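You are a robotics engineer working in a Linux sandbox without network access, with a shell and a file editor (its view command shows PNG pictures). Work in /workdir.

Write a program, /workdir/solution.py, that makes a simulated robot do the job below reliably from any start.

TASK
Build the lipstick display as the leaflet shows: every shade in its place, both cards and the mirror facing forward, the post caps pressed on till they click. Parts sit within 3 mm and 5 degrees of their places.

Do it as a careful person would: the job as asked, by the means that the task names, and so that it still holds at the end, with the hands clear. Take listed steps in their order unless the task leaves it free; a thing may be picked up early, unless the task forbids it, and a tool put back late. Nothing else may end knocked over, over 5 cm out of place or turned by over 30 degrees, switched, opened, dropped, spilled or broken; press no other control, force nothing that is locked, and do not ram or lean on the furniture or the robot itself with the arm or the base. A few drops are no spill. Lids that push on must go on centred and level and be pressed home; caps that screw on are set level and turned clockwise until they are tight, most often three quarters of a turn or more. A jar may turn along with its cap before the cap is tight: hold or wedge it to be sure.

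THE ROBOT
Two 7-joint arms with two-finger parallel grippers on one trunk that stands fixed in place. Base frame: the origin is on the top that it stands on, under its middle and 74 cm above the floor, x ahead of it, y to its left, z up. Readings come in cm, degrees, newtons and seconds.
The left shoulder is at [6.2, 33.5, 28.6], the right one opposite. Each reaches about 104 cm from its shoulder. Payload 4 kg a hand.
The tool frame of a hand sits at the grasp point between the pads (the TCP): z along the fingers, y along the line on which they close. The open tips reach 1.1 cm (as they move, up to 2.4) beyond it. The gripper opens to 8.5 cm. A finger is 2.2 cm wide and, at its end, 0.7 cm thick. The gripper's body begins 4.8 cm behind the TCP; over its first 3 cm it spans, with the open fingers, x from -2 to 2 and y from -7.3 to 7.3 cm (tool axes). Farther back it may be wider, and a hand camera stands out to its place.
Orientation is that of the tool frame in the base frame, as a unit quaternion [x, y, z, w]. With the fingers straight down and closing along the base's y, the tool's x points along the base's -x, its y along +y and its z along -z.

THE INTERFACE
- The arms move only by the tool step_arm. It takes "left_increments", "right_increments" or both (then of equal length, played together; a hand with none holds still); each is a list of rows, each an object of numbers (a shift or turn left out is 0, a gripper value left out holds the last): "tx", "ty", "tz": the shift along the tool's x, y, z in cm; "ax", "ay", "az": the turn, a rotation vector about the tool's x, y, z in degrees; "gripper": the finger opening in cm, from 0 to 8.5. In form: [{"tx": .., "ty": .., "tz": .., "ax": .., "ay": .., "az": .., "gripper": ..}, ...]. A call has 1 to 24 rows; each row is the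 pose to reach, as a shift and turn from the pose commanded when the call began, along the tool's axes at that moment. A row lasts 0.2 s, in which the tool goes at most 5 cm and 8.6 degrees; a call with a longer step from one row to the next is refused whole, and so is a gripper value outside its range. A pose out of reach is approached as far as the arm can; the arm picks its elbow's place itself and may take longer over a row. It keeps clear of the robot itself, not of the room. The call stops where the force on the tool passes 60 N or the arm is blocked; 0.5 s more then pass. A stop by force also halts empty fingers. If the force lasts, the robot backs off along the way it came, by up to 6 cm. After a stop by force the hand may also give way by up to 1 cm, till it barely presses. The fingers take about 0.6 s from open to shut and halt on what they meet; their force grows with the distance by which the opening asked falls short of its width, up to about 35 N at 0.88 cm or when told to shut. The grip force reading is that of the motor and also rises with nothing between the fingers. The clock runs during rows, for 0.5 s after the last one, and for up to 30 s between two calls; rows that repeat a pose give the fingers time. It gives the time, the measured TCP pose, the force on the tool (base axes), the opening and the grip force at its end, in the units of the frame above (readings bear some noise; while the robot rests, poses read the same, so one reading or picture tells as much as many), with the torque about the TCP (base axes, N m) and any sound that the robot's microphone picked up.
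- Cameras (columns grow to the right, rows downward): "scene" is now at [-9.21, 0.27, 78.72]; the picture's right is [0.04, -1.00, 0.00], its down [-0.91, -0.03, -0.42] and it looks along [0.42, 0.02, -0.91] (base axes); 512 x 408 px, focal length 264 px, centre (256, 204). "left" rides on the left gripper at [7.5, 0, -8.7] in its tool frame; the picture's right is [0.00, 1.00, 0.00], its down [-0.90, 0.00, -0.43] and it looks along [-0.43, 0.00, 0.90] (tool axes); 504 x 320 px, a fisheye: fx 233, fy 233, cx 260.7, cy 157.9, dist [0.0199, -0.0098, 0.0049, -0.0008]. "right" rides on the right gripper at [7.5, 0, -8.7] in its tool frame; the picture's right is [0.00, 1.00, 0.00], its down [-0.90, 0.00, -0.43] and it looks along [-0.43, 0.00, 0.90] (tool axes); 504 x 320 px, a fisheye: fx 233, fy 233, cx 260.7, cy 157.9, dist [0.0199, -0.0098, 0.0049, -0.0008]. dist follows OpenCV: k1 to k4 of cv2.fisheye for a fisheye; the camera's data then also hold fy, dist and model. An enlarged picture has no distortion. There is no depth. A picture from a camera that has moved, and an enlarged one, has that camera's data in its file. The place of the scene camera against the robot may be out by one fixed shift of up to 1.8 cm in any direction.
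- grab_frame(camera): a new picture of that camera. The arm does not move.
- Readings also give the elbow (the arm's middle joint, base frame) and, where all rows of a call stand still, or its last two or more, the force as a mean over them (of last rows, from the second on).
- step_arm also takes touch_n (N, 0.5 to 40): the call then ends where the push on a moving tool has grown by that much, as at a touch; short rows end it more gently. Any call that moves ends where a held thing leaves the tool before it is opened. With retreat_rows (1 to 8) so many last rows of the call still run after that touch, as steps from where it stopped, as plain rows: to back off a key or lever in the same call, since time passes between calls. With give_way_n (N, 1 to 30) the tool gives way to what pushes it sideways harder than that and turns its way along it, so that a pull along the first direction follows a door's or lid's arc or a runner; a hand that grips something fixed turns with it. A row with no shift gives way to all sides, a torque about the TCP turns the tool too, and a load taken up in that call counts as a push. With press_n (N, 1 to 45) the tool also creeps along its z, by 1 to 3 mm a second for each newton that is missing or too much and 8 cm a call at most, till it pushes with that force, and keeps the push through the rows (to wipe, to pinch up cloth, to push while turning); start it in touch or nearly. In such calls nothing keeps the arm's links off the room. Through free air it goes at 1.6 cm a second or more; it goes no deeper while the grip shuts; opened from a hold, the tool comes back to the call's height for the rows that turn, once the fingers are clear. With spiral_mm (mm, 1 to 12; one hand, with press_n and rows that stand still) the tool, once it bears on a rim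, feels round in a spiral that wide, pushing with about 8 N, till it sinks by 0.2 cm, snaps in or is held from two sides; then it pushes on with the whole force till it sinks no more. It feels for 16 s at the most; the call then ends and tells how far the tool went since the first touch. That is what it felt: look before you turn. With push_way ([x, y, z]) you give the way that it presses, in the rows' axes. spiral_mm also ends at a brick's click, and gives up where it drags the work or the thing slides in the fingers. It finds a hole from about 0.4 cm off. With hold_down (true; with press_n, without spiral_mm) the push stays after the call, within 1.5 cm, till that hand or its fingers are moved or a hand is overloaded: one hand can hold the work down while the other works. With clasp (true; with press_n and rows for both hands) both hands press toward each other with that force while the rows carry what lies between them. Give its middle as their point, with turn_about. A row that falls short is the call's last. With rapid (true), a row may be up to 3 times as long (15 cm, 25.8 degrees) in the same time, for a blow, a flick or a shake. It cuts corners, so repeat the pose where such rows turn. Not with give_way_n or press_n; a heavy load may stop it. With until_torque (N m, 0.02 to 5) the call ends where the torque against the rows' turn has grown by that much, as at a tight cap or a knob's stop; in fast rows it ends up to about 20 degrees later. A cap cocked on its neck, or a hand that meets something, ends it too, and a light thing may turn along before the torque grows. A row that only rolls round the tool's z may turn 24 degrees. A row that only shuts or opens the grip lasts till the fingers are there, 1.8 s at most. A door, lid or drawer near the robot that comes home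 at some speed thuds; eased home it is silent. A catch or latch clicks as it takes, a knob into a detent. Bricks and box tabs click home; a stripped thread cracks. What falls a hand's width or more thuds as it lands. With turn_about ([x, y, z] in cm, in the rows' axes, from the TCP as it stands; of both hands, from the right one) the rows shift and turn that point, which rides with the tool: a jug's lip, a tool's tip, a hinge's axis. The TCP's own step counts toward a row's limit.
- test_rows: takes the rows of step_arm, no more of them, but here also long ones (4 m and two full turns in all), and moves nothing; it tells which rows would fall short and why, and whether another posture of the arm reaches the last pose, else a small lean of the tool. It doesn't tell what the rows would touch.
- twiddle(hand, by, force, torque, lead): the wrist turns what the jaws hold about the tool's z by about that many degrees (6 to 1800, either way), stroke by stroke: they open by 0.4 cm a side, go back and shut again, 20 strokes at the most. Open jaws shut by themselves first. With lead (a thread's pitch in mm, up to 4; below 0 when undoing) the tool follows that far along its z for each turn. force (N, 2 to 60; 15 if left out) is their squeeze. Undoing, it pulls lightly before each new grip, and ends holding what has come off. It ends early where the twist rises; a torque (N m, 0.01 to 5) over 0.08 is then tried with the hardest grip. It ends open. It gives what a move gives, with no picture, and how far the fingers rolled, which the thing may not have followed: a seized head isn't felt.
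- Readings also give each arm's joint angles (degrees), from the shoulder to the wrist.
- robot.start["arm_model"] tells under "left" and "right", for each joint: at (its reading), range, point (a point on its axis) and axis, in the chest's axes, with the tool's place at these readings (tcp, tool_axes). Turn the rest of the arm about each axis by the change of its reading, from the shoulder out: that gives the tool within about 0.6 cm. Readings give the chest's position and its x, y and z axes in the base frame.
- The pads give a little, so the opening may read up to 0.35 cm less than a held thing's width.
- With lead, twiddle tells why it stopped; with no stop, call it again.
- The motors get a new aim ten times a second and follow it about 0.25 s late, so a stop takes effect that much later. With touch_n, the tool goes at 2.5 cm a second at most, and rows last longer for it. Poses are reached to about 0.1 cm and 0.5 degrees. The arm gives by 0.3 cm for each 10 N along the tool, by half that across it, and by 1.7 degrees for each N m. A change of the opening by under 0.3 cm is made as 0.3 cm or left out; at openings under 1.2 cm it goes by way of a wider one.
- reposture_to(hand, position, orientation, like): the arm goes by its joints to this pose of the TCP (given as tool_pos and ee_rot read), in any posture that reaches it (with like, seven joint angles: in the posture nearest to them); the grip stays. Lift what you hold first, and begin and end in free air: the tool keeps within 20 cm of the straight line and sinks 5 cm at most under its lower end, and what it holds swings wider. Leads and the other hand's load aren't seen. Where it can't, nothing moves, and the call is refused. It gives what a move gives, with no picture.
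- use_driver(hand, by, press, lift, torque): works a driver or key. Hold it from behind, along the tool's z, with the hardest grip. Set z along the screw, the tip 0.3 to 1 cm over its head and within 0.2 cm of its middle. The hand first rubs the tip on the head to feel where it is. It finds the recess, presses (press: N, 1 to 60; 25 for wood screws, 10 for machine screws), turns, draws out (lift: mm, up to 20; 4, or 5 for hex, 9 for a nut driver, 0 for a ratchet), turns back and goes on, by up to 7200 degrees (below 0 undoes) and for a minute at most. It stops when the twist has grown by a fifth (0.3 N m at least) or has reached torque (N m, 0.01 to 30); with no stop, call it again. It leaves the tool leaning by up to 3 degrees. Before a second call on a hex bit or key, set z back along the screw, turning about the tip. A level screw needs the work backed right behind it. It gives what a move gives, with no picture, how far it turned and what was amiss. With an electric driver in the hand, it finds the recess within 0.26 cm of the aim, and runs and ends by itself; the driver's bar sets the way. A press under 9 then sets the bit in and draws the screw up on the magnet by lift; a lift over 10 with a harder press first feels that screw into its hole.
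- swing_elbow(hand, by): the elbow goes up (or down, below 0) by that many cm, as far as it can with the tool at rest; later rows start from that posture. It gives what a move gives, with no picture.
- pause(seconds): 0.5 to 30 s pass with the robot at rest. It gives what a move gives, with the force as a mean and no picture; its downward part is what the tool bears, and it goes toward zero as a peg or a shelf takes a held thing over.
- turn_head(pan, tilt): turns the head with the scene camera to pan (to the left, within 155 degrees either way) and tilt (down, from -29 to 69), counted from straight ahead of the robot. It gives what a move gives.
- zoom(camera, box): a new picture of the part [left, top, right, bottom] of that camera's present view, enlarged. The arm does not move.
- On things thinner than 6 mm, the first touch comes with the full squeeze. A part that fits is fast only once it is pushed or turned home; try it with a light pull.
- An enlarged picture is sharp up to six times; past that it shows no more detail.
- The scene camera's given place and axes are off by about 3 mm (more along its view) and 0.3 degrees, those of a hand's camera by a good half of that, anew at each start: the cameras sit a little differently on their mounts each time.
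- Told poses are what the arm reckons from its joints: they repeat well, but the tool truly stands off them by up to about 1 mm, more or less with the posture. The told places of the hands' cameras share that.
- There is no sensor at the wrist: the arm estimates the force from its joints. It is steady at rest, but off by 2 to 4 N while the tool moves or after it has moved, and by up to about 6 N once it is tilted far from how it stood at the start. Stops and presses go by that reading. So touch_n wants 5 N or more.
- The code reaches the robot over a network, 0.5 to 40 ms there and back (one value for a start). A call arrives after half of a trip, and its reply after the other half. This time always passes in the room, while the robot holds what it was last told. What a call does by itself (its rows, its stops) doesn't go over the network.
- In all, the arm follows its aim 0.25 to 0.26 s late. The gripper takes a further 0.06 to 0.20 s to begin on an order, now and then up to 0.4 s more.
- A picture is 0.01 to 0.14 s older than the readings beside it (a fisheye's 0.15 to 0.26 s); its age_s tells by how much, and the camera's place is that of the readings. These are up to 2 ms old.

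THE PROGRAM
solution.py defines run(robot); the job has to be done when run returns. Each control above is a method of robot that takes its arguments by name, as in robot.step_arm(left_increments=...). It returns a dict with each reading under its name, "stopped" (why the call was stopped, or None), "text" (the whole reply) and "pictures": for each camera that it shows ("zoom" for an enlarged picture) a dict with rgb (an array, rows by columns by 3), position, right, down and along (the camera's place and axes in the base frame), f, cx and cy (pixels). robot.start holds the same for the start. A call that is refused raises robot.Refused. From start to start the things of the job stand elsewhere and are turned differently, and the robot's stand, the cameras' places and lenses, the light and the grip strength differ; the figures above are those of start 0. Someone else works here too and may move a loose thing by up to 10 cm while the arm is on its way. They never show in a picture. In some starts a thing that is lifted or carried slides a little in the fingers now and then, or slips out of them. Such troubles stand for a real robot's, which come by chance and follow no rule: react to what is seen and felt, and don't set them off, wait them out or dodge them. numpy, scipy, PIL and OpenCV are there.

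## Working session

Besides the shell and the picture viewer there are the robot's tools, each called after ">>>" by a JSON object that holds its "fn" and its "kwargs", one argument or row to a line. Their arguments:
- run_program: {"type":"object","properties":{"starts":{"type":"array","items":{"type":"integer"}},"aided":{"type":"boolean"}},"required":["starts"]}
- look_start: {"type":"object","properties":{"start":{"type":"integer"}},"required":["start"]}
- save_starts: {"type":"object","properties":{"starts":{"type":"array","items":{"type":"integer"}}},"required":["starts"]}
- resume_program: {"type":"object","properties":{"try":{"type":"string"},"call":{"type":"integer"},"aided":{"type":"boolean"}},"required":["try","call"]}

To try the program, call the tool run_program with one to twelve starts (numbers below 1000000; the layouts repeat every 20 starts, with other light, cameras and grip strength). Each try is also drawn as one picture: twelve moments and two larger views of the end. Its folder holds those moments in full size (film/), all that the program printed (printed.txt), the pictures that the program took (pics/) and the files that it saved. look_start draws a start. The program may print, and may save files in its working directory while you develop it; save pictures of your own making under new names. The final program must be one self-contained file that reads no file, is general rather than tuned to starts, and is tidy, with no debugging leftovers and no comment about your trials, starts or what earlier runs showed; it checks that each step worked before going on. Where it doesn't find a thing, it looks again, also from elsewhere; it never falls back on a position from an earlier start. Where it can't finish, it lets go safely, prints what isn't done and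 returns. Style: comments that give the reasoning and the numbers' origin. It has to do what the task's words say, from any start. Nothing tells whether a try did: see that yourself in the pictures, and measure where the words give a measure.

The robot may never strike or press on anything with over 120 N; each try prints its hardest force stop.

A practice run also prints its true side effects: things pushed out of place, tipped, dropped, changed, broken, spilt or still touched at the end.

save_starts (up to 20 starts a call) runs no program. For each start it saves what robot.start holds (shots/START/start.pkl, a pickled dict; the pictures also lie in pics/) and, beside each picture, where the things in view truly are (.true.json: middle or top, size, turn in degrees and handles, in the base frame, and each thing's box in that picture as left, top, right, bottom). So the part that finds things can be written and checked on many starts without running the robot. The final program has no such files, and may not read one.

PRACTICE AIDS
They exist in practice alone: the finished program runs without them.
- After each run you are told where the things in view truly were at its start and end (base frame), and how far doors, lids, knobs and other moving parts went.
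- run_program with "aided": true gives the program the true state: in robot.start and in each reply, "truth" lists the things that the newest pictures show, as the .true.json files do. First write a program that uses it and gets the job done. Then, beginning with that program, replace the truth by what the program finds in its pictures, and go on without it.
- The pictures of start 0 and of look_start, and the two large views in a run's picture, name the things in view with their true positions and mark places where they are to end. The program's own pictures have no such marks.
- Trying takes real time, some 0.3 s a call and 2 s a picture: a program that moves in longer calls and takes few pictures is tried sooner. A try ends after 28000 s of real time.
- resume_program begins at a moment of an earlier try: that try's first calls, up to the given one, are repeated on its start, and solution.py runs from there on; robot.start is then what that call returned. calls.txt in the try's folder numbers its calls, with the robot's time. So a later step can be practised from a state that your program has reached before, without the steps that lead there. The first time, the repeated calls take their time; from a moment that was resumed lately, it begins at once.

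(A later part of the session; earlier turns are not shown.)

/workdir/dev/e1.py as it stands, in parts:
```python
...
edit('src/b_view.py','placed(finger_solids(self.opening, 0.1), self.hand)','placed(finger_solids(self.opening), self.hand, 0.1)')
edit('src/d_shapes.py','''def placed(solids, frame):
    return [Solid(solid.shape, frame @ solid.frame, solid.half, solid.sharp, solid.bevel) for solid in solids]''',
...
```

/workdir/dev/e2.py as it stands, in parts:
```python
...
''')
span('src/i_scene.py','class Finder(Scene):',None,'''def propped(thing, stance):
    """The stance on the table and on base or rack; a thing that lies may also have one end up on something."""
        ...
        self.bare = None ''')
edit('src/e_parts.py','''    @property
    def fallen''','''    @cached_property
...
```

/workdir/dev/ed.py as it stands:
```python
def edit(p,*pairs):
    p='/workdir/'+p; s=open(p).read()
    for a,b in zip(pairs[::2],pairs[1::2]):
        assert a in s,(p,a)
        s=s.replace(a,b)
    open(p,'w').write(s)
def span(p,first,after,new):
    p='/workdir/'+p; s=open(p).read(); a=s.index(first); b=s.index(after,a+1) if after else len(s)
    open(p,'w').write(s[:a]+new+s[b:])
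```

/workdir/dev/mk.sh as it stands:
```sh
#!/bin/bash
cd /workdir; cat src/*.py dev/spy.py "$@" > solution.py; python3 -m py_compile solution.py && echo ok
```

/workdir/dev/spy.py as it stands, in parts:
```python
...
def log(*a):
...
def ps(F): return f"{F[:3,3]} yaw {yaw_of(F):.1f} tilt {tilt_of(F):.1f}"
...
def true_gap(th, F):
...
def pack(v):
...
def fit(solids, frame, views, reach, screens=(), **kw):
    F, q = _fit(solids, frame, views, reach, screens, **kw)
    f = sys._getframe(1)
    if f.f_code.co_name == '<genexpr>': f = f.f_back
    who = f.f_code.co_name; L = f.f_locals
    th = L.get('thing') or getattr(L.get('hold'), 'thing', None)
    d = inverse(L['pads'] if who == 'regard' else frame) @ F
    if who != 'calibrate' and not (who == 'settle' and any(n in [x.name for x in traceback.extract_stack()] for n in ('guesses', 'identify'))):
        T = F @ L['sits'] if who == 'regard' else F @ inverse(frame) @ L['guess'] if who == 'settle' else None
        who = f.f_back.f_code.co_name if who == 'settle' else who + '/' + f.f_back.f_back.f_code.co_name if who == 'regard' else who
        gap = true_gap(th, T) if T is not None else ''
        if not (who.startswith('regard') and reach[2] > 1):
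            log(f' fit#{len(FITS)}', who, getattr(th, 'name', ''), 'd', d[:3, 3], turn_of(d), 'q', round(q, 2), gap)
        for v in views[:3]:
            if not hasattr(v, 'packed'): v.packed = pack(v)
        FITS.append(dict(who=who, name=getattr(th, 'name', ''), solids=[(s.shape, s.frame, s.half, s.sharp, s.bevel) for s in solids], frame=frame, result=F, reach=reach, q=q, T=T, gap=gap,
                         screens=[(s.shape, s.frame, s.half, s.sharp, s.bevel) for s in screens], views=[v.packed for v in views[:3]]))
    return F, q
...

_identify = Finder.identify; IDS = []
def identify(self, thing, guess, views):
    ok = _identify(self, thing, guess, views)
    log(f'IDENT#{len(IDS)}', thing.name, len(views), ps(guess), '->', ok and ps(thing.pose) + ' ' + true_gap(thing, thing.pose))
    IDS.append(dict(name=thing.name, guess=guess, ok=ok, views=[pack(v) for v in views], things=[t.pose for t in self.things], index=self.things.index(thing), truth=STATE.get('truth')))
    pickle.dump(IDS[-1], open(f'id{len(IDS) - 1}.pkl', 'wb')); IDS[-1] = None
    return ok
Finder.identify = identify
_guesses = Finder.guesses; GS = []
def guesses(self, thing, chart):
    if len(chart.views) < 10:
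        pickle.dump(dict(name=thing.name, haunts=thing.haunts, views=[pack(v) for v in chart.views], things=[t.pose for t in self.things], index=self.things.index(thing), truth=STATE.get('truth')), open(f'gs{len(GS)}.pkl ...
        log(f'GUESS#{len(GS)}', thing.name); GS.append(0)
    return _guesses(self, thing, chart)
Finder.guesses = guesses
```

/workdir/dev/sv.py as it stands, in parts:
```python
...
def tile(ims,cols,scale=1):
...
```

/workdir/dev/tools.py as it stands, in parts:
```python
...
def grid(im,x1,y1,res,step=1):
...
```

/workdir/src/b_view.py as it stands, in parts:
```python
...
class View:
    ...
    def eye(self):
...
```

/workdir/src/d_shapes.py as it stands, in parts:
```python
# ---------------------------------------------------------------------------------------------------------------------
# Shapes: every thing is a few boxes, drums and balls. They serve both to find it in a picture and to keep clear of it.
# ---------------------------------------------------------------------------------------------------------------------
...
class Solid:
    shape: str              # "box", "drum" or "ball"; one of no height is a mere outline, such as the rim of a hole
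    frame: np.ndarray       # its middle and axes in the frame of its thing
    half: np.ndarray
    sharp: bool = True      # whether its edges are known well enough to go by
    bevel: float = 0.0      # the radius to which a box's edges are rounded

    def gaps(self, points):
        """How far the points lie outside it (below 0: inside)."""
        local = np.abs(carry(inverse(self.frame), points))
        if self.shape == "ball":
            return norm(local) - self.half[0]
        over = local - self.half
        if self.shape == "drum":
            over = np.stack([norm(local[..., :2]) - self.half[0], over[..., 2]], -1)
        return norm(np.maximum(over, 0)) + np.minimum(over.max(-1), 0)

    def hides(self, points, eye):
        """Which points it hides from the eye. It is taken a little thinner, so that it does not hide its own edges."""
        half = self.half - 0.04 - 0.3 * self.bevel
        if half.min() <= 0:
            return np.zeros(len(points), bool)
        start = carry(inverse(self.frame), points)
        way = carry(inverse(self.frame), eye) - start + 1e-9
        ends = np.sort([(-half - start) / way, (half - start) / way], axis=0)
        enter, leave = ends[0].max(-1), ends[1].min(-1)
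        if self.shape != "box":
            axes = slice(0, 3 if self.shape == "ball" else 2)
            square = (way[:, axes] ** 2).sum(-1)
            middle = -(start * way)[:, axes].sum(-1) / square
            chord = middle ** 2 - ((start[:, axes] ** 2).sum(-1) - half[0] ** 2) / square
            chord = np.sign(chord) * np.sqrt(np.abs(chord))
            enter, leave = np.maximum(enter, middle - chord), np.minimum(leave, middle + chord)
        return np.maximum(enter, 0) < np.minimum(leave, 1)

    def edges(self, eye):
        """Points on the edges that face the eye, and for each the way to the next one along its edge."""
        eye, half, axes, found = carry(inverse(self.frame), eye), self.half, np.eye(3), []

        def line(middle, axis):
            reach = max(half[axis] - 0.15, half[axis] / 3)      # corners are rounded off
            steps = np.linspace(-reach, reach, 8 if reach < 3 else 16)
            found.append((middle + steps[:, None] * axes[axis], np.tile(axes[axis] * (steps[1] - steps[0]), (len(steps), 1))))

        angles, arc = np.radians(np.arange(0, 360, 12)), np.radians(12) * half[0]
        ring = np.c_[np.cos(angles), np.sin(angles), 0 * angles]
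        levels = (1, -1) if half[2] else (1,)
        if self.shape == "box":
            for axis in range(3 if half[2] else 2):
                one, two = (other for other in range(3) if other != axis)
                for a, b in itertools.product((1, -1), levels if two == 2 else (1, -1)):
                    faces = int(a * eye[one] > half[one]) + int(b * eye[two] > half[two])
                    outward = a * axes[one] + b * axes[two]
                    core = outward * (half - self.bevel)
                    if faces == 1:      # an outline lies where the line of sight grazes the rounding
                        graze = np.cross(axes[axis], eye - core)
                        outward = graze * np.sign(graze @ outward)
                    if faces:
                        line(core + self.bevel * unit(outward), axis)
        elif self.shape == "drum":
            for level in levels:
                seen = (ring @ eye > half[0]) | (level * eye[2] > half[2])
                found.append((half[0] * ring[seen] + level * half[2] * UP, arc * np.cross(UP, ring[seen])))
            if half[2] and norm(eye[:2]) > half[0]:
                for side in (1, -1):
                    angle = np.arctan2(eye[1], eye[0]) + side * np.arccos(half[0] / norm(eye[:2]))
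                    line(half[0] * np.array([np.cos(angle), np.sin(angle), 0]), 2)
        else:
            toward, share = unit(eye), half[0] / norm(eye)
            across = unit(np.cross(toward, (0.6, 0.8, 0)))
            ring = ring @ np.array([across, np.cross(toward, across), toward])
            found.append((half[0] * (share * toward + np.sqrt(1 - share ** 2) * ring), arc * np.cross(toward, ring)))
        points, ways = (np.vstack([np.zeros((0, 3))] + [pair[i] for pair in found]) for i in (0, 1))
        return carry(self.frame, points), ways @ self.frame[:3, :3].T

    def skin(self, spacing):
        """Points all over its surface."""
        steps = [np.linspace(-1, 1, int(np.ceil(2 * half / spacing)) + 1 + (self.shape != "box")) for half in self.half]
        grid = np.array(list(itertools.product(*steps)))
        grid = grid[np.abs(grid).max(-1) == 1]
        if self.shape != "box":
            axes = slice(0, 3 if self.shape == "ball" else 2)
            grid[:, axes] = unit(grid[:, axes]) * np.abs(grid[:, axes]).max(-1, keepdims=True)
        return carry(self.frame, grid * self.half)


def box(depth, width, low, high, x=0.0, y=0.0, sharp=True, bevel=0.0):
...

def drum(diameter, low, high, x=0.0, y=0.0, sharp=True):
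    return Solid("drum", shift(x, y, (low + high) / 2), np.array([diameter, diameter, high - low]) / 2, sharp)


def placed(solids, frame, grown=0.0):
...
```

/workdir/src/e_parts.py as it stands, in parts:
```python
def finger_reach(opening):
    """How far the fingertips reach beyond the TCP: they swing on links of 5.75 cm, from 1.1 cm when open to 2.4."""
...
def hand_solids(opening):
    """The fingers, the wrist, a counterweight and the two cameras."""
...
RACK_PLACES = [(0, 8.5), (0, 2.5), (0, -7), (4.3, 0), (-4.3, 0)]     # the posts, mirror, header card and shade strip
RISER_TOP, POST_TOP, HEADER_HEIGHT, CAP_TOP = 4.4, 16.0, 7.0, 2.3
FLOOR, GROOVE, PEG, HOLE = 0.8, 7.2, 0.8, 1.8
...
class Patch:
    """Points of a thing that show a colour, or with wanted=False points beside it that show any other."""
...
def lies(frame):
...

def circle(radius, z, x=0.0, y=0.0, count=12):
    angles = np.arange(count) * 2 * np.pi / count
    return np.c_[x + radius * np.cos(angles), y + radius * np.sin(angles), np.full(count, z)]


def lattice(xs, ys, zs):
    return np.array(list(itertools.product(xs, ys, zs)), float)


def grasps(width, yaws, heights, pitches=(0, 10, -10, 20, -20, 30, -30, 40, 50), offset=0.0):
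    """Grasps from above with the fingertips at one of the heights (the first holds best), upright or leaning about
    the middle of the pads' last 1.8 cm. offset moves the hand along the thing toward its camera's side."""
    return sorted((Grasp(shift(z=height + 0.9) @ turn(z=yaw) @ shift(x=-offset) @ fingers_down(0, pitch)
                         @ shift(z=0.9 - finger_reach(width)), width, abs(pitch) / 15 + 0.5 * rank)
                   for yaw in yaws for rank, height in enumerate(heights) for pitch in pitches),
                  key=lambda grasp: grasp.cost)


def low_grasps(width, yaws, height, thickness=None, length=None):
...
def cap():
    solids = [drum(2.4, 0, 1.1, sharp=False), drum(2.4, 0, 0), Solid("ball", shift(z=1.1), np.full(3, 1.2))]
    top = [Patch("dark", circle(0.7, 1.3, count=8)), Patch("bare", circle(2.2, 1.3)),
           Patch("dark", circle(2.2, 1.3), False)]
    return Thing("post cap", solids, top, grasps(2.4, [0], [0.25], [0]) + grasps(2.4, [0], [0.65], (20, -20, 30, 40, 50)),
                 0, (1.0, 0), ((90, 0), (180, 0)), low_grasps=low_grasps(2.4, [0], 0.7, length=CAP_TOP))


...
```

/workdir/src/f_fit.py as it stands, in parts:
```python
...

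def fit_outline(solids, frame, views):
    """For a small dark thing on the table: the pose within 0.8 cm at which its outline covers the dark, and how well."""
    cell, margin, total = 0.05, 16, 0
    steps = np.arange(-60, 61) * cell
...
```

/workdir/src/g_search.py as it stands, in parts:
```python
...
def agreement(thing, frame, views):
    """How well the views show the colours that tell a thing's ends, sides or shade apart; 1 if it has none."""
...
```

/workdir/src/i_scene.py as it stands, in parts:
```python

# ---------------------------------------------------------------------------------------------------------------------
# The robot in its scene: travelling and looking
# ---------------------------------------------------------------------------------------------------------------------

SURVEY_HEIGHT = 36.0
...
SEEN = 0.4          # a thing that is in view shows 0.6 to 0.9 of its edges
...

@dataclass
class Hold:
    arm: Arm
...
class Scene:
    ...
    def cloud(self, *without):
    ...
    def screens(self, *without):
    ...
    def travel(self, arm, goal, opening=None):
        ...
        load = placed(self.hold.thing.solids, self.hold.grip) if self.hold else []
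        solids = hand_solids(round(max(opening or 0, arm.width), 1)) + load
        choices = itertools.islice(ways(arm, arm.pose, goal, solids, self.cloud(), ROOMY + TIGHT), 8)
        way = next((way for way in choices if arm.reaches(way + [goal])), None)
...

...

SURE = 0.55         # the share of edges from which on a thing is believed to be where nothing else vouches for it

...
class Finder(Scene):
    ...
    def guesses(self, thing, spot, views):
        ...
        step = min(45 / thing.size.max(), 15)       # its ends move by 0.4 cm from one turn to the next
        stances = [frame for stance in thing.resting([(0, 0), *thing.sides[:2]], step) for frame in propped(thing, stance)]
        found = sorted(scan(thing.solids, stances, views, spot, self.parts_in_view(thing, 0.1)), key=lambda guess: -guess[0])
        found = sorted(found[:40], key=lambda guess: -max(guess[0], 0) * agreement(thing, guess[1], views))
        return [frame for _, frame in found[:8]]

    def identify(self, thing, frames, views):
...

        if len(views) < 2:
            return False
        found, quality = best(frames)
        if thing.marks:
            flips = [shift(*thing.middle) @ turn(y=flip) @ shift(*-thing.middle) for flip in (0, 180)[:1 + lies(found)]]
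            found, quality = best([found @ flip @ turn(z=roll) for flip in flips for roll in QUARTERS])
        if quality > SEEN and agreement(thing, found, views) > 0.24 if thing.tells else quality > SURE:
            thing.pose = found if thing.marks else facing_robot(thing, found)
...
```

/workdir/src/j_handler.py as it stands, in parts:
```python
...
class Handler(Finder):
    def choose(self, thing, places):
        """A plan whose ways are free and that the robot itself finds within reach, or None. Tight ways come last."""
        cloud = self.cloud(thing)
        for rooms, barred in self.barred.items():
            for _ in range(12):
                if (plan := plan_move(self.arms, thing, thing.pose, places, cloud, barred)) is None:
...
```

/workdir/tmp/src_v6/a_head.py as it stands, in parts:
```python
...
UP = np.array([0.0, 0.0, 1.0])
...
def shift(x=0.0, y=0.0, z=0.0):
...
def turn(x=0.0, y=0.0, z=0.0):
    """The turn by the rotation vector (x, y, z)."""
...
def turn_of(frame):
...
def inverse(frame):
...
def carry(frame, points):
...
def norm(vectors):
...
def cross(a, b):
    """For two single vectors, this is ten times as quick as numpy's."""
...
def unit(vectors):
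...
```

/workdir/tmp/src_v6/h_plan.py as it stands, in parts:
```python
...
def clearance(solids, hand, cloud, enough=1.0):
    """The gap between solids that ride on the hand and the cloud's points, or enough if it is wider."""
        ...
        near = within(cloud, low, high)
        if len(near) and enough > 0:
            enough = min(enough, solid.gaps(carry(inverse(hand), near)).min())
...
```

View /workdir/tmp/a.png

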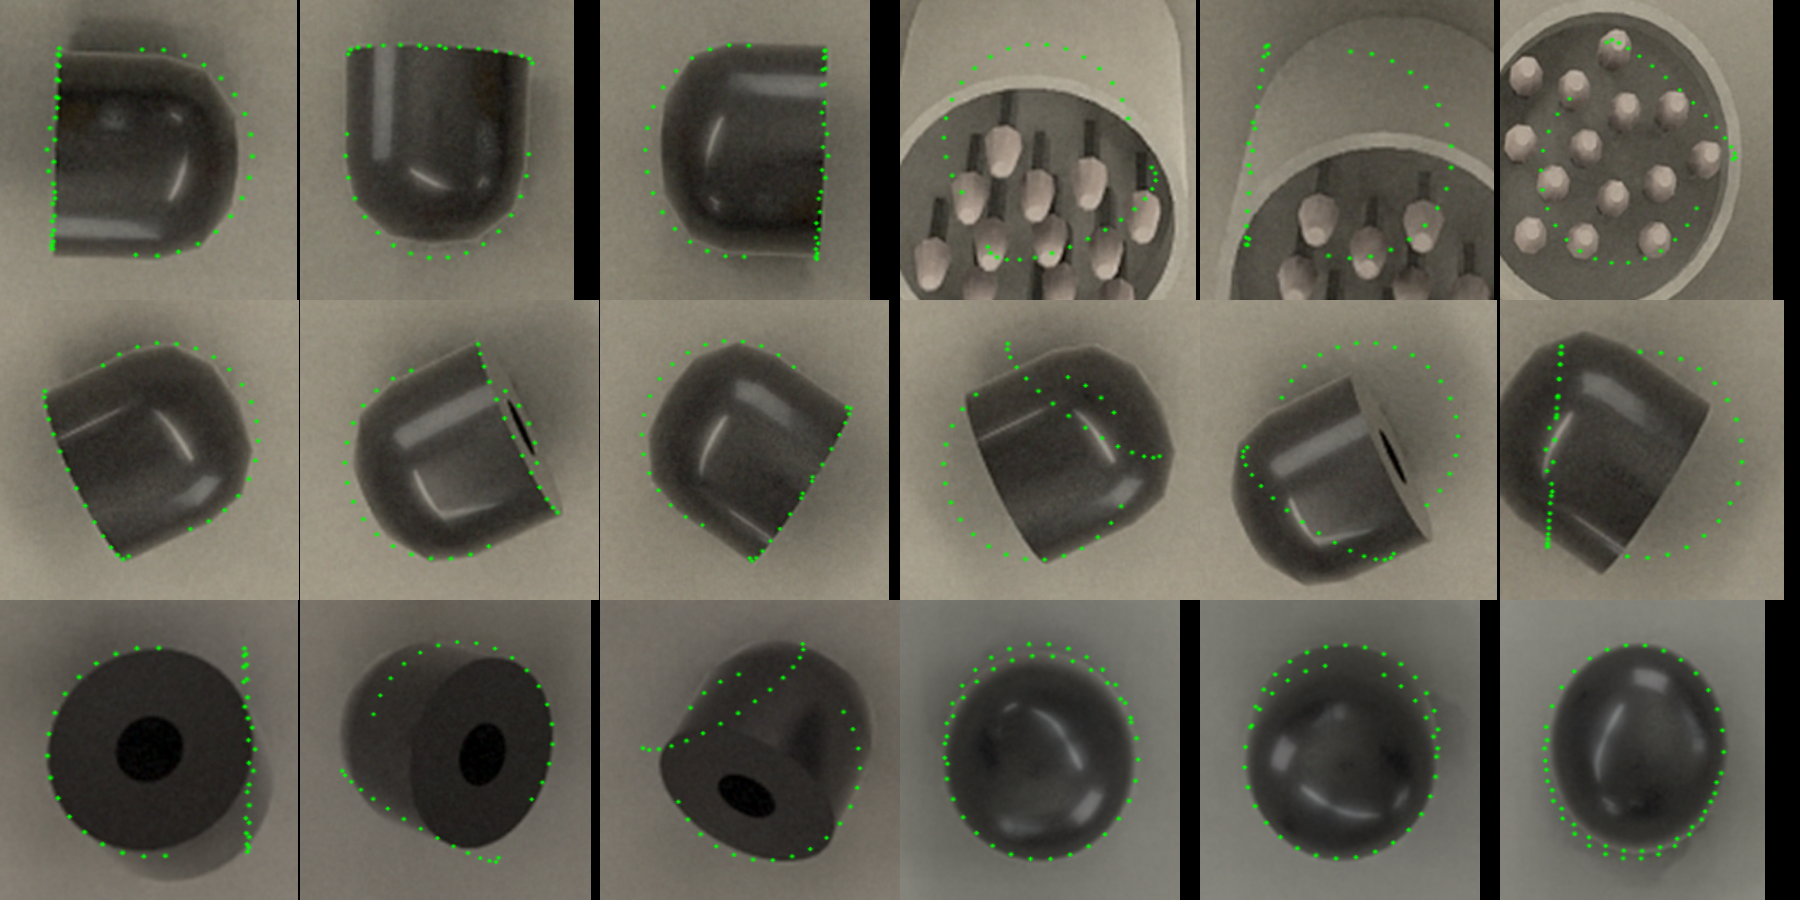

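```bash
cd /workdir/dev; python3 - <<'E'
from ed import *
edit('src/e_parts.py','''    solids = [drum(2.4, 0, 1.1, sharp=False), drum(2.4, 0, 0), Solid("ball", shift(z=1.1), np.full(3, 1.2))]
''','''    solids = [drum(2.4, 0, 1.1, sharp=False), Solid("ball", shift(z=1.1), np.full(3, 1.2)),
              *placed([drum(2.4, 0, 0), drum(0.76, 0, 0)], turn(x=180))]       # its foot and the hole in that
''','''0, (1.0, 0), ((90, 0), (180, 0)), low_grasps''','''0, (1.0, 0), ((90, 0), (150, 0), (180, 0)), [Patch("dark", circle(0.7, 1.3))], low_grasps''')
edit('src/i_scene.py','thing.sides[:2]','thing.sides[:3]','in found[:8]]','in found[:10]]',
'''            flips = [shift(*thing.middle) @ turn(y=flip) @ shift(*-thing.middle) for flip in (0, 180)[:1 + lies(found)]]
''','''            pivot = thing.solids[0].frame
            flips = [pivot @ turn(y=flip) @ inverse(pivot) for flip in (0, 180)[:1 + lies(found)]]
''',
'''        solids = hand_solids(round(max(opening or 0, arm.width), 1)) + load
''','''        solids = moving_hand_solids(arm.width, arm.width if opening is None else opening) + load
''')
edit('src/e_parts.py','''

# ---------------------------------------------------------------------------------------------------------------------
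# The things of the job''','''

def moving_hand_solids(first, last):
    """The hand while its fingers go from one opening to another: as they close, their tips reach farther."""
    narrow, wide = sorted((round(first, 1), round(last, 1)))
    return hand_solids(wide) + [box(2.2, wide + 1.4, -4.8, finger_reach(narrow))] * (wide > narrow + 0.3)


# ---------------------------------------------------------------------------------------------------------------------
# The things of the job''')
span('src/f_fit.py','\n\ndef fit_outline',None,'')
E
grep -n "dark\", circle(0.7, 1.3))" ../src/e_parts.py
```

```text
199:                 0, (1.0, 0), ((90, 0), (150, 0), (180, 0)), [Patch("dark", circle(0.7, 1.3))], low_grasps=low_grasps(2.4, [0], 0.7, length=CAP_TOP))
```

```bash
cd /workdir/dev; python3 - <<'E'
from ed import *
edit('src/e_parts.py','''0, (1.0, 0), ((90, 0), (150, 0), (180, 0)), [Patch("dark", circle(0.7, 1.3))], low_grasps''','''0, (1.0, 0), ((90, 0), (150, 0), (180, 0)), tells, low_grasps''',
'''           Patch("dark", circle(2.2, 1.3), False)]
''','''           Patch("dark", circle(2.2, 1.3), False)]
    tells = [Patch("dark", np.vstack([circle(0.8, 0), circle(1.2, 0.7), circle(0.7, 2.08)]))]
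''')
edit('src/i_scene.py','''        if quality > SEEN and agreement(thing, found, views) > 0.24 if thing.tells else quality > SURE:''','''        if quality > SURE and agreement(thing, found, views) > 0.24:''','SURE = 0.55 ','SURE = 0.5  ')
E
export OMP_NUM_THREADS=1; (ALL=1 python3 idt.py cap 026_start5 > ../tmp/o1.txt 2>&1 &  ALL=1 python3 idt.py cap 026_start8 026_start1 026_start2 > ../tmp/o2.txt 2>&1; wait); cat ../tmp/o1.txt ../tmp/o2.txt | awk '/True/ || / 8\/id29/ {print} {n++} END {print n}'
```

```text
026 5/id9 post cap True  3 [] old 1.4 0.0 agree [0.64] q 0.52 0.4s
026 5/id10 post cap True  5 [] old 1.4 0.0 agree [0.75] q 0.52 0.3s
026 5/id12 post cap True  90 [] old False agree [0.57] q 0.52 0.4s
026 5/id13 post cap True  90 [] old False agree [0.61] q 0.71 0.4s
026 5/id14 post cap True  90 [] old 0.6 0.0 agree [0.31] q 0.67 0.4s
026 5/id39 post cap True  90 [] old 0.1 0.0 agree [0.62] q 0.53 0.4s
026 5/id79 post cap True  2 [] old False agree [0.39] q 0.53 0.4s
026 5/id100 post cap True  3 [] old False agree [0.38] q 0.62 0.4s
026 8/id29 post cap True  142 [] old False agree [0.76] q 0.79 0.4s
026 8/id31 post cap True  143 [] old False agree [0.79] q 0.73 0.4s
026 8/id35 post cap True  142 [] old False agree [0.77] q 0.81 0.4s
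026 8/id37 post cap True  142 [] old False agree [0.78] q 0.77 0.4s
026 8/id40 post cap True  1 [] old False agree [0.63] q 0.58 0.4s
026 8/id41 post cap True  3 [] old False agree [0.63] q 0.6 0.4s
026 8/id42 post cap True  142 [] old False agree [0.77] q 0.77 0.4s
026 8/id43 post cap True  141 [] old False agree [0.77] q 0.81 0.4s
026 8/id44 post cap True  2 [] old False agree [0.63] q 0.57 0.4s
026 8/id45 post cap True  2 [] old False agree [0.63] q 0.55 0.3s
026 8/id46 post cap True  1 [] old False agree [0.65] q 0.56 0.4s
026 8/id47 post cap True  142 [] old False agree [0.78] q 0.78 0.3s
026 8/id48 post cap True  143 [] old False agree [0.79] q 0.75 0.4s
026 8/id49 post cap True  1 [] old False agree [0.64] q 0.57 0.4s
44
```

```bash
cd /workdir/dev; python3 - <<'E'
from ed import *
edit('src/e_parts.py','drum(2.4, 0, 1.1, sharp=False), Solid("ball", shift(z=1.1)','drum(2.4, 0, 1.0, sharp=False), Solid("ball", shift(z=1.0)','(150, 0), (180, 0)), tells','(142, 0), (180, 0)), tells','circle(0.7, 2.08)','circle(0.7, 1.98)','0, 7.0, 2.3','0, 7.0, 2.3') if 0 else edit('src/e_parts.py','drum(2.4, 0, 1.1, sharp=False), Solid("ball", shift(z=1.1)','drum(2.4, 0, 1.0, sharp=False), Solid("ball", shift(z=1.0)','(150, 0), (180, 0)), tells','(142, 0), (180, 0)), tells','circle(0.7, 2.08)','circle(0.7, 1.98)')
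E
rm -f ../tmp/a.png; python3 idv.py 026_start5:9 026_start5:10 026_start5:12 026_start5:13 026_start5:39 026_start5:79 026_start5:100 026_start8:41 | sed 's/post cap//; s/026_start//' | awk '{c[$1]++; if (c[$1]<=3) print}'
```

```text
5:9  [52.1 14.9  1.2] 180 -> [52.2 14.8  0.4] 180 q 0.51 sup 9 ag 0.66
5:9  [52.1 14.9  1.2] 0 -> [52.2 14.9  1.3] 0 q 0.49 sup 6 ag 0.629
5:9  [52.5 14.7  1.2] 142 -> [52.6 14.8  0.9] 142 q 0.38 sup -27 ag 0.682
5:10  [ 17.2 -10.3   1.2] 180 -> [ 17.  -10.3   0.4] 180 q 0.51 sup 12 ag 0.708
5:10  [ 17.2 -10.3   1.2] 0 -> [ 17.  -10.3   1.2] 0 q 0.52 sup 13 ag 0.74
5:10  [ 17.2 -10.3   1.2] 90 -> [ 17.  -10.4   1.1] 88 q 0.49 sup 1 ag 0.754
5:12  [10.7 48.3  1.2] 0 -> [10.8 48.3  1.2] 0 q 0.5 sup 14 ag 0.658
5:12  [10.9 48.3  1.2] 180 -> [10.9 48.2  0.6] 180 q 0.42 sup -5 ag 0.659
5:12  [10.7 48.3  1.2] 90 -> [10.8 48.3  1.2] 92 q 0.66 sup 54 ag 0.592
5:13  [40.8 33.5  1.2] 90 -> [40.6 33.4  1.4] 87 q 0.55 sup 10 ag 0.643
5:13  [40.6 33.7  1.2] 90 -> [40.5 33.5  1.6] 91 q 0.56 sup 6 ag 0.631
5:13  [40.4 31.5  3.6] 90 -> [40.  31.1  3.3] 91 q 0.7 sup 19 ag 0.469
5:39  [10.8 48.2  1.2] 0 -> [10.8 48.3  1.2] 0 q 0.49 sup 10 ag 0.675
5:39  [10.8 48.2  1.2] 180 -> [10.9 48.2  0.7] 180 q 0.43 sup 1 ag 0.713
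5:39  [10.8 48.2  1.2] 90 -> [10.8 48.3  1.1] 90 q 0.72 sup 61 ag 0.577
5:79  [16.8  7.1  1.2] 180 -> [16.8  7.3  1.6] 180 q 0.65 sup 51 ag 0.339
5:79  [16.6  7.5  3.6] 0 -> [16.8  7.4  3.9] 0 q 0.49 sup 9 ag 0.401
5:79  [16.8  6.9  1.2] 90 -> [16.9  7.1  1.4] 91 q 0.44 sup -6 ag 0.355
5:100  [22.3 -5.   3.6] 180 -> [22.3 -5.1  2.9] 180 q 0.59 sup 40 ag 0.428
5:100  [22.3 -5.2  3.6] 0 -> [22.3 -5.1  3.8] 0 q 0.63 sup 43 ag 0.371
5:100  [22.3 -5.2  3.6] 90 -> [22.3 -5.2  3. ] 88 q 0.42 sup -4 ag 0.521
8:41  [11.2  8.6  1.2] 0 -> [11.2  8.7  0.9] 0 q 0.6 sup 30 ag 0.644
8:41  [11.2  8.6  1.2] 180 -> [11.2  8.6  0.4] 180 q 0.53 sup 17 ag 0.66
8:41  [11.2  8.6  1.2] 90 -> [11.2  8.6  1. ] 94 q 0.44 sup -4 ag 0.6
```

View /workdir/tmp/a.png

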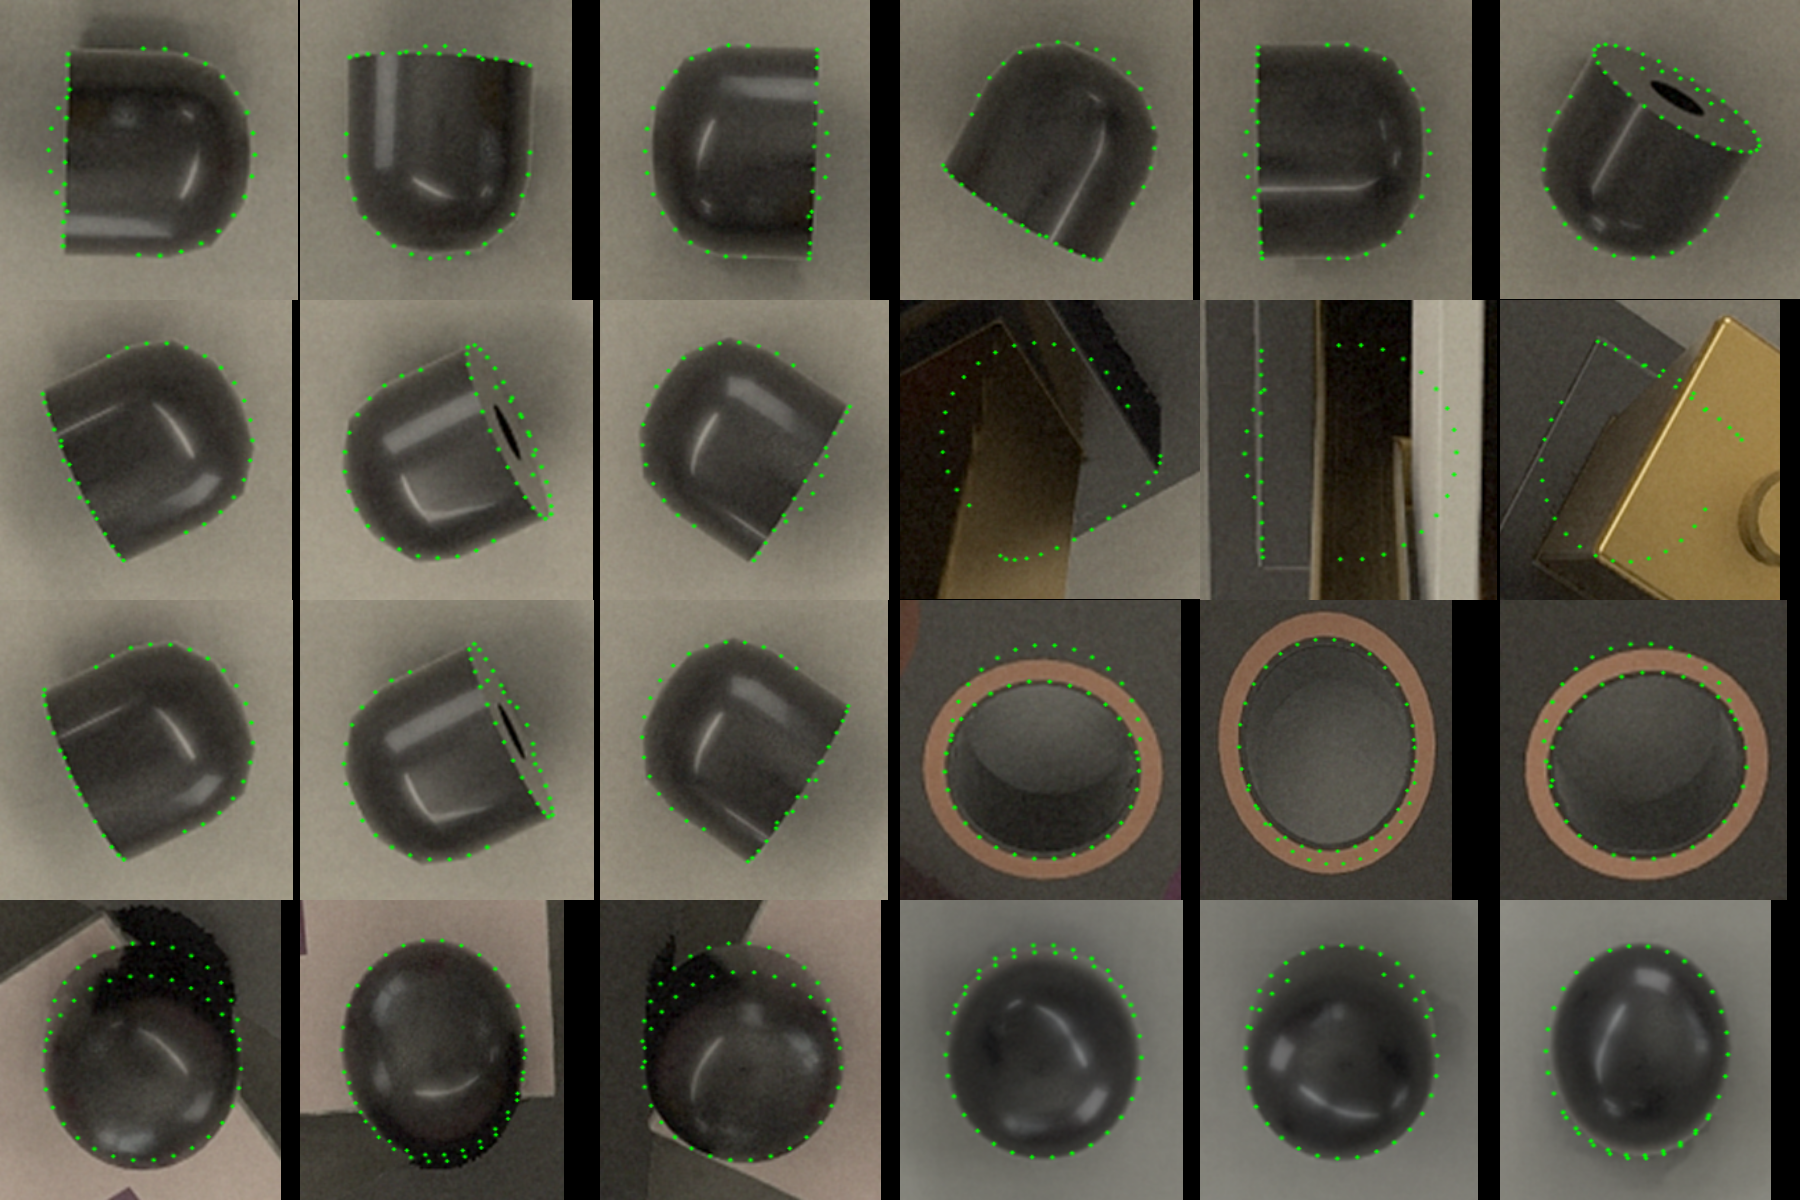

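```bash
cd /workdir/dev; python3 - <<'E'
from ed import *
p='src/d_shapes.py'
edit(p,'a few boxes, drums and balls. They serve both to find it in a picture and to keep clear of it.','a few boxes and drums. They serve both to find it in a picture and to keep clear of it.',
'''# "box", "drum" or "ball"; one''','''# "box" or "drum"; one''',"# the radius to which a box's edges are rounded","# the radius to which a box's edges are rounded, or that of a dome that tops a drum",
'''        if self.shape == "ball":
            return norm(local) - self.half[0]
        over = local - self.half
''','''        over = local - self.half
''','''        local = np.abs(carry(inverse(self.frame), points))
''','''        local = np.abs(carry(inverse(self.frame), points))
''',
'''        if self.shape != "box":
            axes = slice(0, 3 if self.shape == "ball" else 2)
            square = (way[:, axes] ** 2).sum(-1)
            middle = -(start * way)[:, axes].sum(-1) / square
            chord = middle ** 2 - ((start[:, axes] ** 2).sum(-1) - half[0] ** 2) / square
''','''        if self.shape == "drum":
            square = (way[:, :2] ** 2).sum(-1)
            middle = -(start * way)[:, :2].sum(-1) / square
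            chord = middle ** 2 - ((start[:, :2] ** 2).sum(-1) - half[0] ** 2) / square
''','''        if self.shape != "box":
            axes = slice(0, 3 if self.shape == "ball" else 2)
            grid[:, axes] = unit(grid[:, axes]) * np.abs(grid[:, axes]).max(-1, keepdims=True)
''','''        if self.shape == "drum":
            grid[:, :2] = unit(grid[:, :2]) * np.abs(grid[:, :2]).max(-1, keepdims=True)
''','(self.shape != "box")) for','(self.shape == "drum")) for',
'''def drum(diameter, low, high, x=0.0, y=0.0, sharp=True):
    return Solid("drum", shift(x, y, (low + high) / 2), np.array([diameter, diameter, high - low]) / 2, sharp)''','''def drum(diameter, low, high, x=0.0, y=0.0, sharp=True, bevel=0.0):
    return Solid("drum", shift(x, y, (low + high) / 2), np.array([diameter, diameter, high - low]) / 2, sharp, bevel)''')
span(p,'    def edges(self, eye)','    def skin(','''    def edges(self, eye):
        """Points on the edges that face the eye, and for each the way to the next one along its edge."""
        pieces = (self.box_edges if self.shape == "box" else self.drum_edges)(carry(inverse(self.frame), eye))
        points, ways = map(np.vstack, zip(*pieces, np.zeros((2, 0, 3))))
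        return carry(self.frame, points), ways @ self.frame[:3, :3].T

    def box_edges(self, eye):
        half, axes = self.half, np.eye(3)
        for axis in range(3 if half[2] else 2):
            one, two = (other for other in range(3) if other != axis)
            for a, b in itertools.product((1, -1), (1, -1) if half[two] else (1,)):
                faces = int(a * eye[one] > half[one]) + int(b * eye[two] > half[two])
                outward = a * axes[one] + b * axes[two]
                core = outward * (half - self.bevel)
                if faces == 1:      # an outline lies where the line of sight grazes the rounding
                    graze = cross(axes[axis], eye - core)
                    outward = graze * np.sign(graze @ outward)
                if faces:
                    yield line(core + self.bevel * unit(outward), axes[axis], half[axis])

    def drum_edges(self, eye):
        (radius, _, half), ring, arc = self.half, circle(1, 0, count=30), np.radians(12) * self.half[0]
        for level in (-1,) if self.bevel else (1, -1) if half else (1,):
            seen = ring[(ring @ eye > radius) | (level * eye[2] > half)]
            yield radius * seen + level * half * UP, arc * seen[:, (1, 0, 2)] * (-1, 1, 0)
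        for side in (1, -1) if half and norm(eye[:2]) > radius else ():
            angle = np.arctan2(eye[1], eye[0]) + side * np.arccos(radius / norm(eye[:2]))
            yield line((radius * np.cos(angle), radius * np.sin(angle), -self.bevel / 2), UP, half - self.bevel / 2)
        if self.bevel:
            centre = (half - radius) * UP
            toward, share = unit(eye - centre), radius / norm(eye - centre)
            across = unit(cross(toward, (0.6, 0.8, 0)))
            ring = ring @ np.array([across, cross(toward, across), toward])
            outline = radius * (share * toward + np.sqrt(1 - share ** 2) * ring)
            yield (centre + outline)[outline[:, 2] > 0], arc * np.cross(toward, ring)[outline[:, 2] > 0]

''')
edit(p,'''@dataclass
class Solid:''','''def circle(radius, z, x=0.0, y=0.0, count=12):
    angles = np.arange(count) * 2 * np.pi / count
    return np.c_[x + radius * np.cos(angles), y + radius * np.sin(angles), np.full(count, z)]


def lattice(xs, ys, zs):
    return np.array(list(itertools.product(xs, ys, zs)), float)


def line(middle, way, half):
    """Points along an edge, short of its rounded corners, and the way from each to the next."""
    reach = max(half - 0.15, half / 3)
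    steps = np.linspace(-reach, reach, 4 if reach < 0.4 else 8 if reach < 3 else 16)
    return middle + steps[:, None] * way, np.tile(way * (steps[1] - steps[0]), (len(steps), 1))


@dataclass
class Solid:''','4 if reach < 0.4 else 8','8')
span('src/e_parts.py','def circle(','def grasps(','')
span('src/e_parts.py','    solids = [drum(2.4, 0, 1.0','    top = [Patch("dark"','''    solids = [drum(2.4, 0, 2.2, bevel=1.2), *placed([drum(0.76, 0, 0)], turn(x=180))]
''')
edit('src/i_scene.py','''        found = sorted(found[:40], key''','''        cloud = self.cloud(thing)
        found = [guess for guess in found[:60] if clearance(thing.solids, shift(z=0.3) @ guess[1], cloud, 0.1) > -0.4]
        found = sorted(found, key''','''        if len(views) < 2:
            return False''','''        if len(views) < 2 or not len(frames):
            return False''')
edit('src/h_plan.py','''        if len(near) and enough > 0:''','''        if len(near) and enough > -0.5:''')
E
rm -f ../tmp/a.png; python3 idv.py 026_start5:9 026_start5:10 026_start5:12 026_start5:13 026_start5:39 026_start5:79 026_start5:100 026_start8:41 026_start8:29 | sed 's/post cap//; s/026_start//' | sort -k1,1 -s | awk '{ s=$(NF-2)*$NF; if (!($1 in b) || s>b[$1]) {b[$1]=s; l[$1]=$0} } END {for (k in l) print l[k]}' | sort
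```

```text
5:10  [ 16.9 -10.3   1.2] 90 -> [ 16.9 -10.3   1.1] 90 q 0.71 sup 101 ag 0.661
5:100  [22.3 -5.2  3.6] 0 -> [22.3 -5.1  3.9] 3 q 0.72 sup 66 ag 0.422
5:12  [10.7 48.5  1.2] 90 -> [10.8 48.4  1.2] 90 q 0.68 sup 92 ag 0.636
5:13  [40.6 33.5  1.2] 90 -> [40.6 33.7  1.3] 90 q 0.58 sup 16 ag 0.586
5:39  [10.8 48.4  1.2] 90 -> [10.8 48.4  1.1] 90 q 0.7 sup 93 ag 0.646
5:79  [16.8  7.1  1.1] 180 -> [16.8  7.3  1.6] 179 q 0.54 sup 42 ag 0.425
5:9  [52.1 14.9  1.2] 90 -> [52.1 15.   1.3] 90 q 0.68 sup 67 ag 0.615
8:29  [12.3 16.7  1.6] 142 -> [12.4 16.7  1.1] 140 q 0.79 sup 183 ag 0.79
8:41  [11.2  8.6  1.1] 0 -> [11.2  8.7  1. ] 3 q 0.65 sup 42 ag 0.717
```

```bash
cd /workdir/dev; python3 - <<'E'
from ed import *
edit('src/h_plan.py','enough > -0.5','enough > 0')
edit('src/i_scene.py','''        cloud = self.cloud(thing)
        found = [guess for guess in found[:60] if clearance(thing.solids, shift(z=0.3) @ guess[1], cloud, 0.1) > -0.4]
''','''        middles = [carry(frame, thing.middle) for _, frame in found]
        free = np.min([solid.gaps(middles) for solid in self.screens(thing) if solid.half.all()], axis=0) > 0.2
        found = list(itertools.compress(found, free))[:60]
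''')
span('dev/spy.py','_identify = ',None,'''_identify = Finder.identify; IDS = []
def identify(self, thing, frames, views):
    ok = _identify(self, thing, frames, views)
    log(f'IDENT#{len(IDS)}', thing.name, len(views), len(frames), ps(frames[0]) if len(frames) else '', '->', ok and ps(thing.pose) + ' ' + true_gap(thing, thing.pose))
    d = dict(name=thing.name, guess=frames[0] if len(frames) else None, spot=STATE.get('spot'), ok=ok, views=[pack(v) for v in views], things=[t.pose for t in self.things], index=self.things.index(thing), truth=STATE.get('truth'))
    pickle.dump(d, open(f'id{len(IDS)}.pkl', 'wb')); IDS.append(0)
    return ok
Finder.identify = identify
_circle_round = Finder.circle_round
def circle_round(self, thing, spot):
    STATE['spot'] = spot; log('CIRCLE', thing.name, spot); return _circle_round(self, thing, spot)
Finder.circle_round = circle_round
_travel = Scene.travel
def travel(self, arm, goal, *a):
    _travel(self, arm, goal, *a); d = inverse(goal) @ arm.pose
    if norm(d[:3, 3]) > 0.3 or norm(turn_of(d)) > 1: log(' TRAVEL off', d[:3, 3], turn_of(d))
Scene.travel = travel
''')
edit('dev/spy.py',"for n in ('guesses', 'identify'))","for n in ('guesses', 'identify', 'check_neighbours'))")
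E
export OMP_NUM_THREADS=1; (python3 idt.py lipstick,gloss,pot,mirror 026_start1 026_start2 026_start8 > ../tmp/o1.txt 2>&1 &  (python3 idt.py post 026_start1 026_start2 026_start8 026_start5; ALL=1 python3 idt.py cap 026_start5 | grep True) > ../tmp/o2.txt 2>&1; wait); cat ../tmp/o1.txt ../tmp/o2.txt | awk '{ if ($0 ~ /True \[[- ]*0\.[0-3]? +-?0\.[0-3]? +-?0\.[0-3]? *\]/) n++; else print } END {print n, "good"}'
```

```text
026 2/id21 mirror False [-0.1 -0.1  0. ] 0 0 old False agree [0.74 0.79] q 0.43 5.8s
026 8/id51 wand pot False [-0.  0.  0.] 0 180 old False agree [0.27] q 0.35 1.1s
026 2/id2 post False [-4.   1.1  3.4] 126 0 old False agree [] q 0.33 14.1s
Traceback (most recent call last):
  File "/workdir/dev/idt.py", line 15, in <module>
    F=th.pose if ok else fr[0]; gap=(np.array(c[0]['centre'])-carry(F,th.middle)).round(1) if c else ''
                         ~~^^^
IndexError: list index out of range
026 5/id9 post cap True  90 [] old 0.0 0.0 agree [0.62] q 0.68 0.3s
026 5/id10 post cap True  90 [] old 0.1 0.0 agree [0.66] q 0.71 0.3s
026 5/id12 post cap True  90 [] old False agree [0.64] q 0.69 0.3s
55 good
```

```bash
cd /workdir; cp -r src tmp/src_v7; dev/mk.sh; cat dev/sum.py dev/slips.py dev/rec.py
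```

```text
ok
# compact summary of logs: python sum.py 014
import sys,glob,re
vec=lambda s:[float(x) for x in s.split()]
for f in sorted(glob.glob(f'/workdir/runs/{sys.argv[1]}*/log.txt'),key=lambda f:int(f.split('start')[-1].split('/')[0])):
    print('==',f.split('/')[-2]); L=open(f).read().split('\n')
    for l in L:
        show=any(w in l for w in (' test ','spiral','CRASH','none','cpu','NOTE')) or ('heard' in l and 'snap' not in l) or ('stopped' in l and 'TOUCH' not in l)
        if 'PRINT' in l:
            m=re.search(r'foot at \[(.*?)\] (\S+)',l)
            show=not m or max(map(abs,vec(m.group(1))+[float(m.group(2))]))>.3
        m=re.search(r'REGARD.*moved \[(.*?)\] \[(.*?)\]',l)
        if m and (max(map(abs,vec(m.group(1))))>.2 or max(map(abs,vec(m.group(2))))>1.2): show=True
        m=re.search(r'TRUE gap \[(.*?)\] tilt (\S+)',l)
        if m and max(map(abs,vec(m.group(1))))>.32 and ' spot ' not in l and ' regard' not in l: show=True
        m=re.search(r' q ([\d.]+)',l)
        if m and float(m.group(1))<.5 and ' spot ' not in l: show=True
        if show: print(re.sub(r'\s+',' ',l)[:int(sys.argv[2]) if len(sys.argv)>2 else 170])
import sys,glob,re
for f in sorted(sum((glob.glob(f'/workdir/runs/{r}*/log.txt') for r in sys.argv[1:]),[])):
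    out=[]
    for l in open(f):
        m=re.search(r'\[(\d+) (\d+)s\]  REGARD (.*) foot moved \[(.*?)\] \[(.*?)\](?: TRUE gap \[(.*?)\])?',l)
        if m:
            d=list(map(float,m.group(4).split())); g=list(map(float,m.group(6).split())) if m.group(6) else [0,0,0]
            if d[2]+g[2]<-0.15 and (d[2]<-.15 or g[2]<-.2): out.append(f"{m.group(3)}@{m.group(2)} {d[2]+g[2]:.2f}")
        m=re.search(r'\[(\d+) (\d+)s\] PRINT.*?the (.*) (has slipped|is no longer)',l)
        if m: out.append(f"{'OUT' if 'slip' in m.group(4) else 'MOVED'} {m.group(3)}@{m.group(2)}")
    print(f.split('/')[-2],'; '.join(out))
import sys,re,glob
# story of the recoveries: rec.py run [from to] 
f=glob.glob(f'/workdir/runs/{sys.argv[1]}/log.txt')[0]; a,b=(map(int,sys.argv[2:4]) if len(sys.argv)>2 else (0,10**9)); out=[]
for l in open(f):
    m=re.match(r'\[(\d+) (\d+)s\] +(.*)',l)
    if not m or not a<=int(m.group(1))<=b: continue
    t=m.group(3)
    if not re.match('PRINT Trouble|NOTE|IDENT|FIND|PLAN|GUESS',t): continue
    t=re.sub(r'-?\d+\.\d*',lambda x:f'{float(x.group()):.1f}'.replace('.0','').replace('-0 ','0 '),t); t=re.sub(r'\s+',' ',t).replace('[ ','[').replace(' ]',']').replace('PRINT Trouble: the','!').replace(' yaw ',' y').replace(' tilt ',' t').replace('lipstick','lip').replace('TRUE gap','gap')
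    if t.startswith('PLAN'):
        t=re.sub(r' pick y\S+| put y\S+| cost.*','',t)
        if out and out[-1][1].startswith(t[:12]): out.pop()
    if t.startswith('FIND') and 'none' not in t: continue
    if t.startswith('GUESS') and out: out[-1]=(out[-1][0],out[-1][1]+' '+t.split()[0]); continue
    out.append((m.group(1),t[:130]))
for n,t in out: print(n,t)
```

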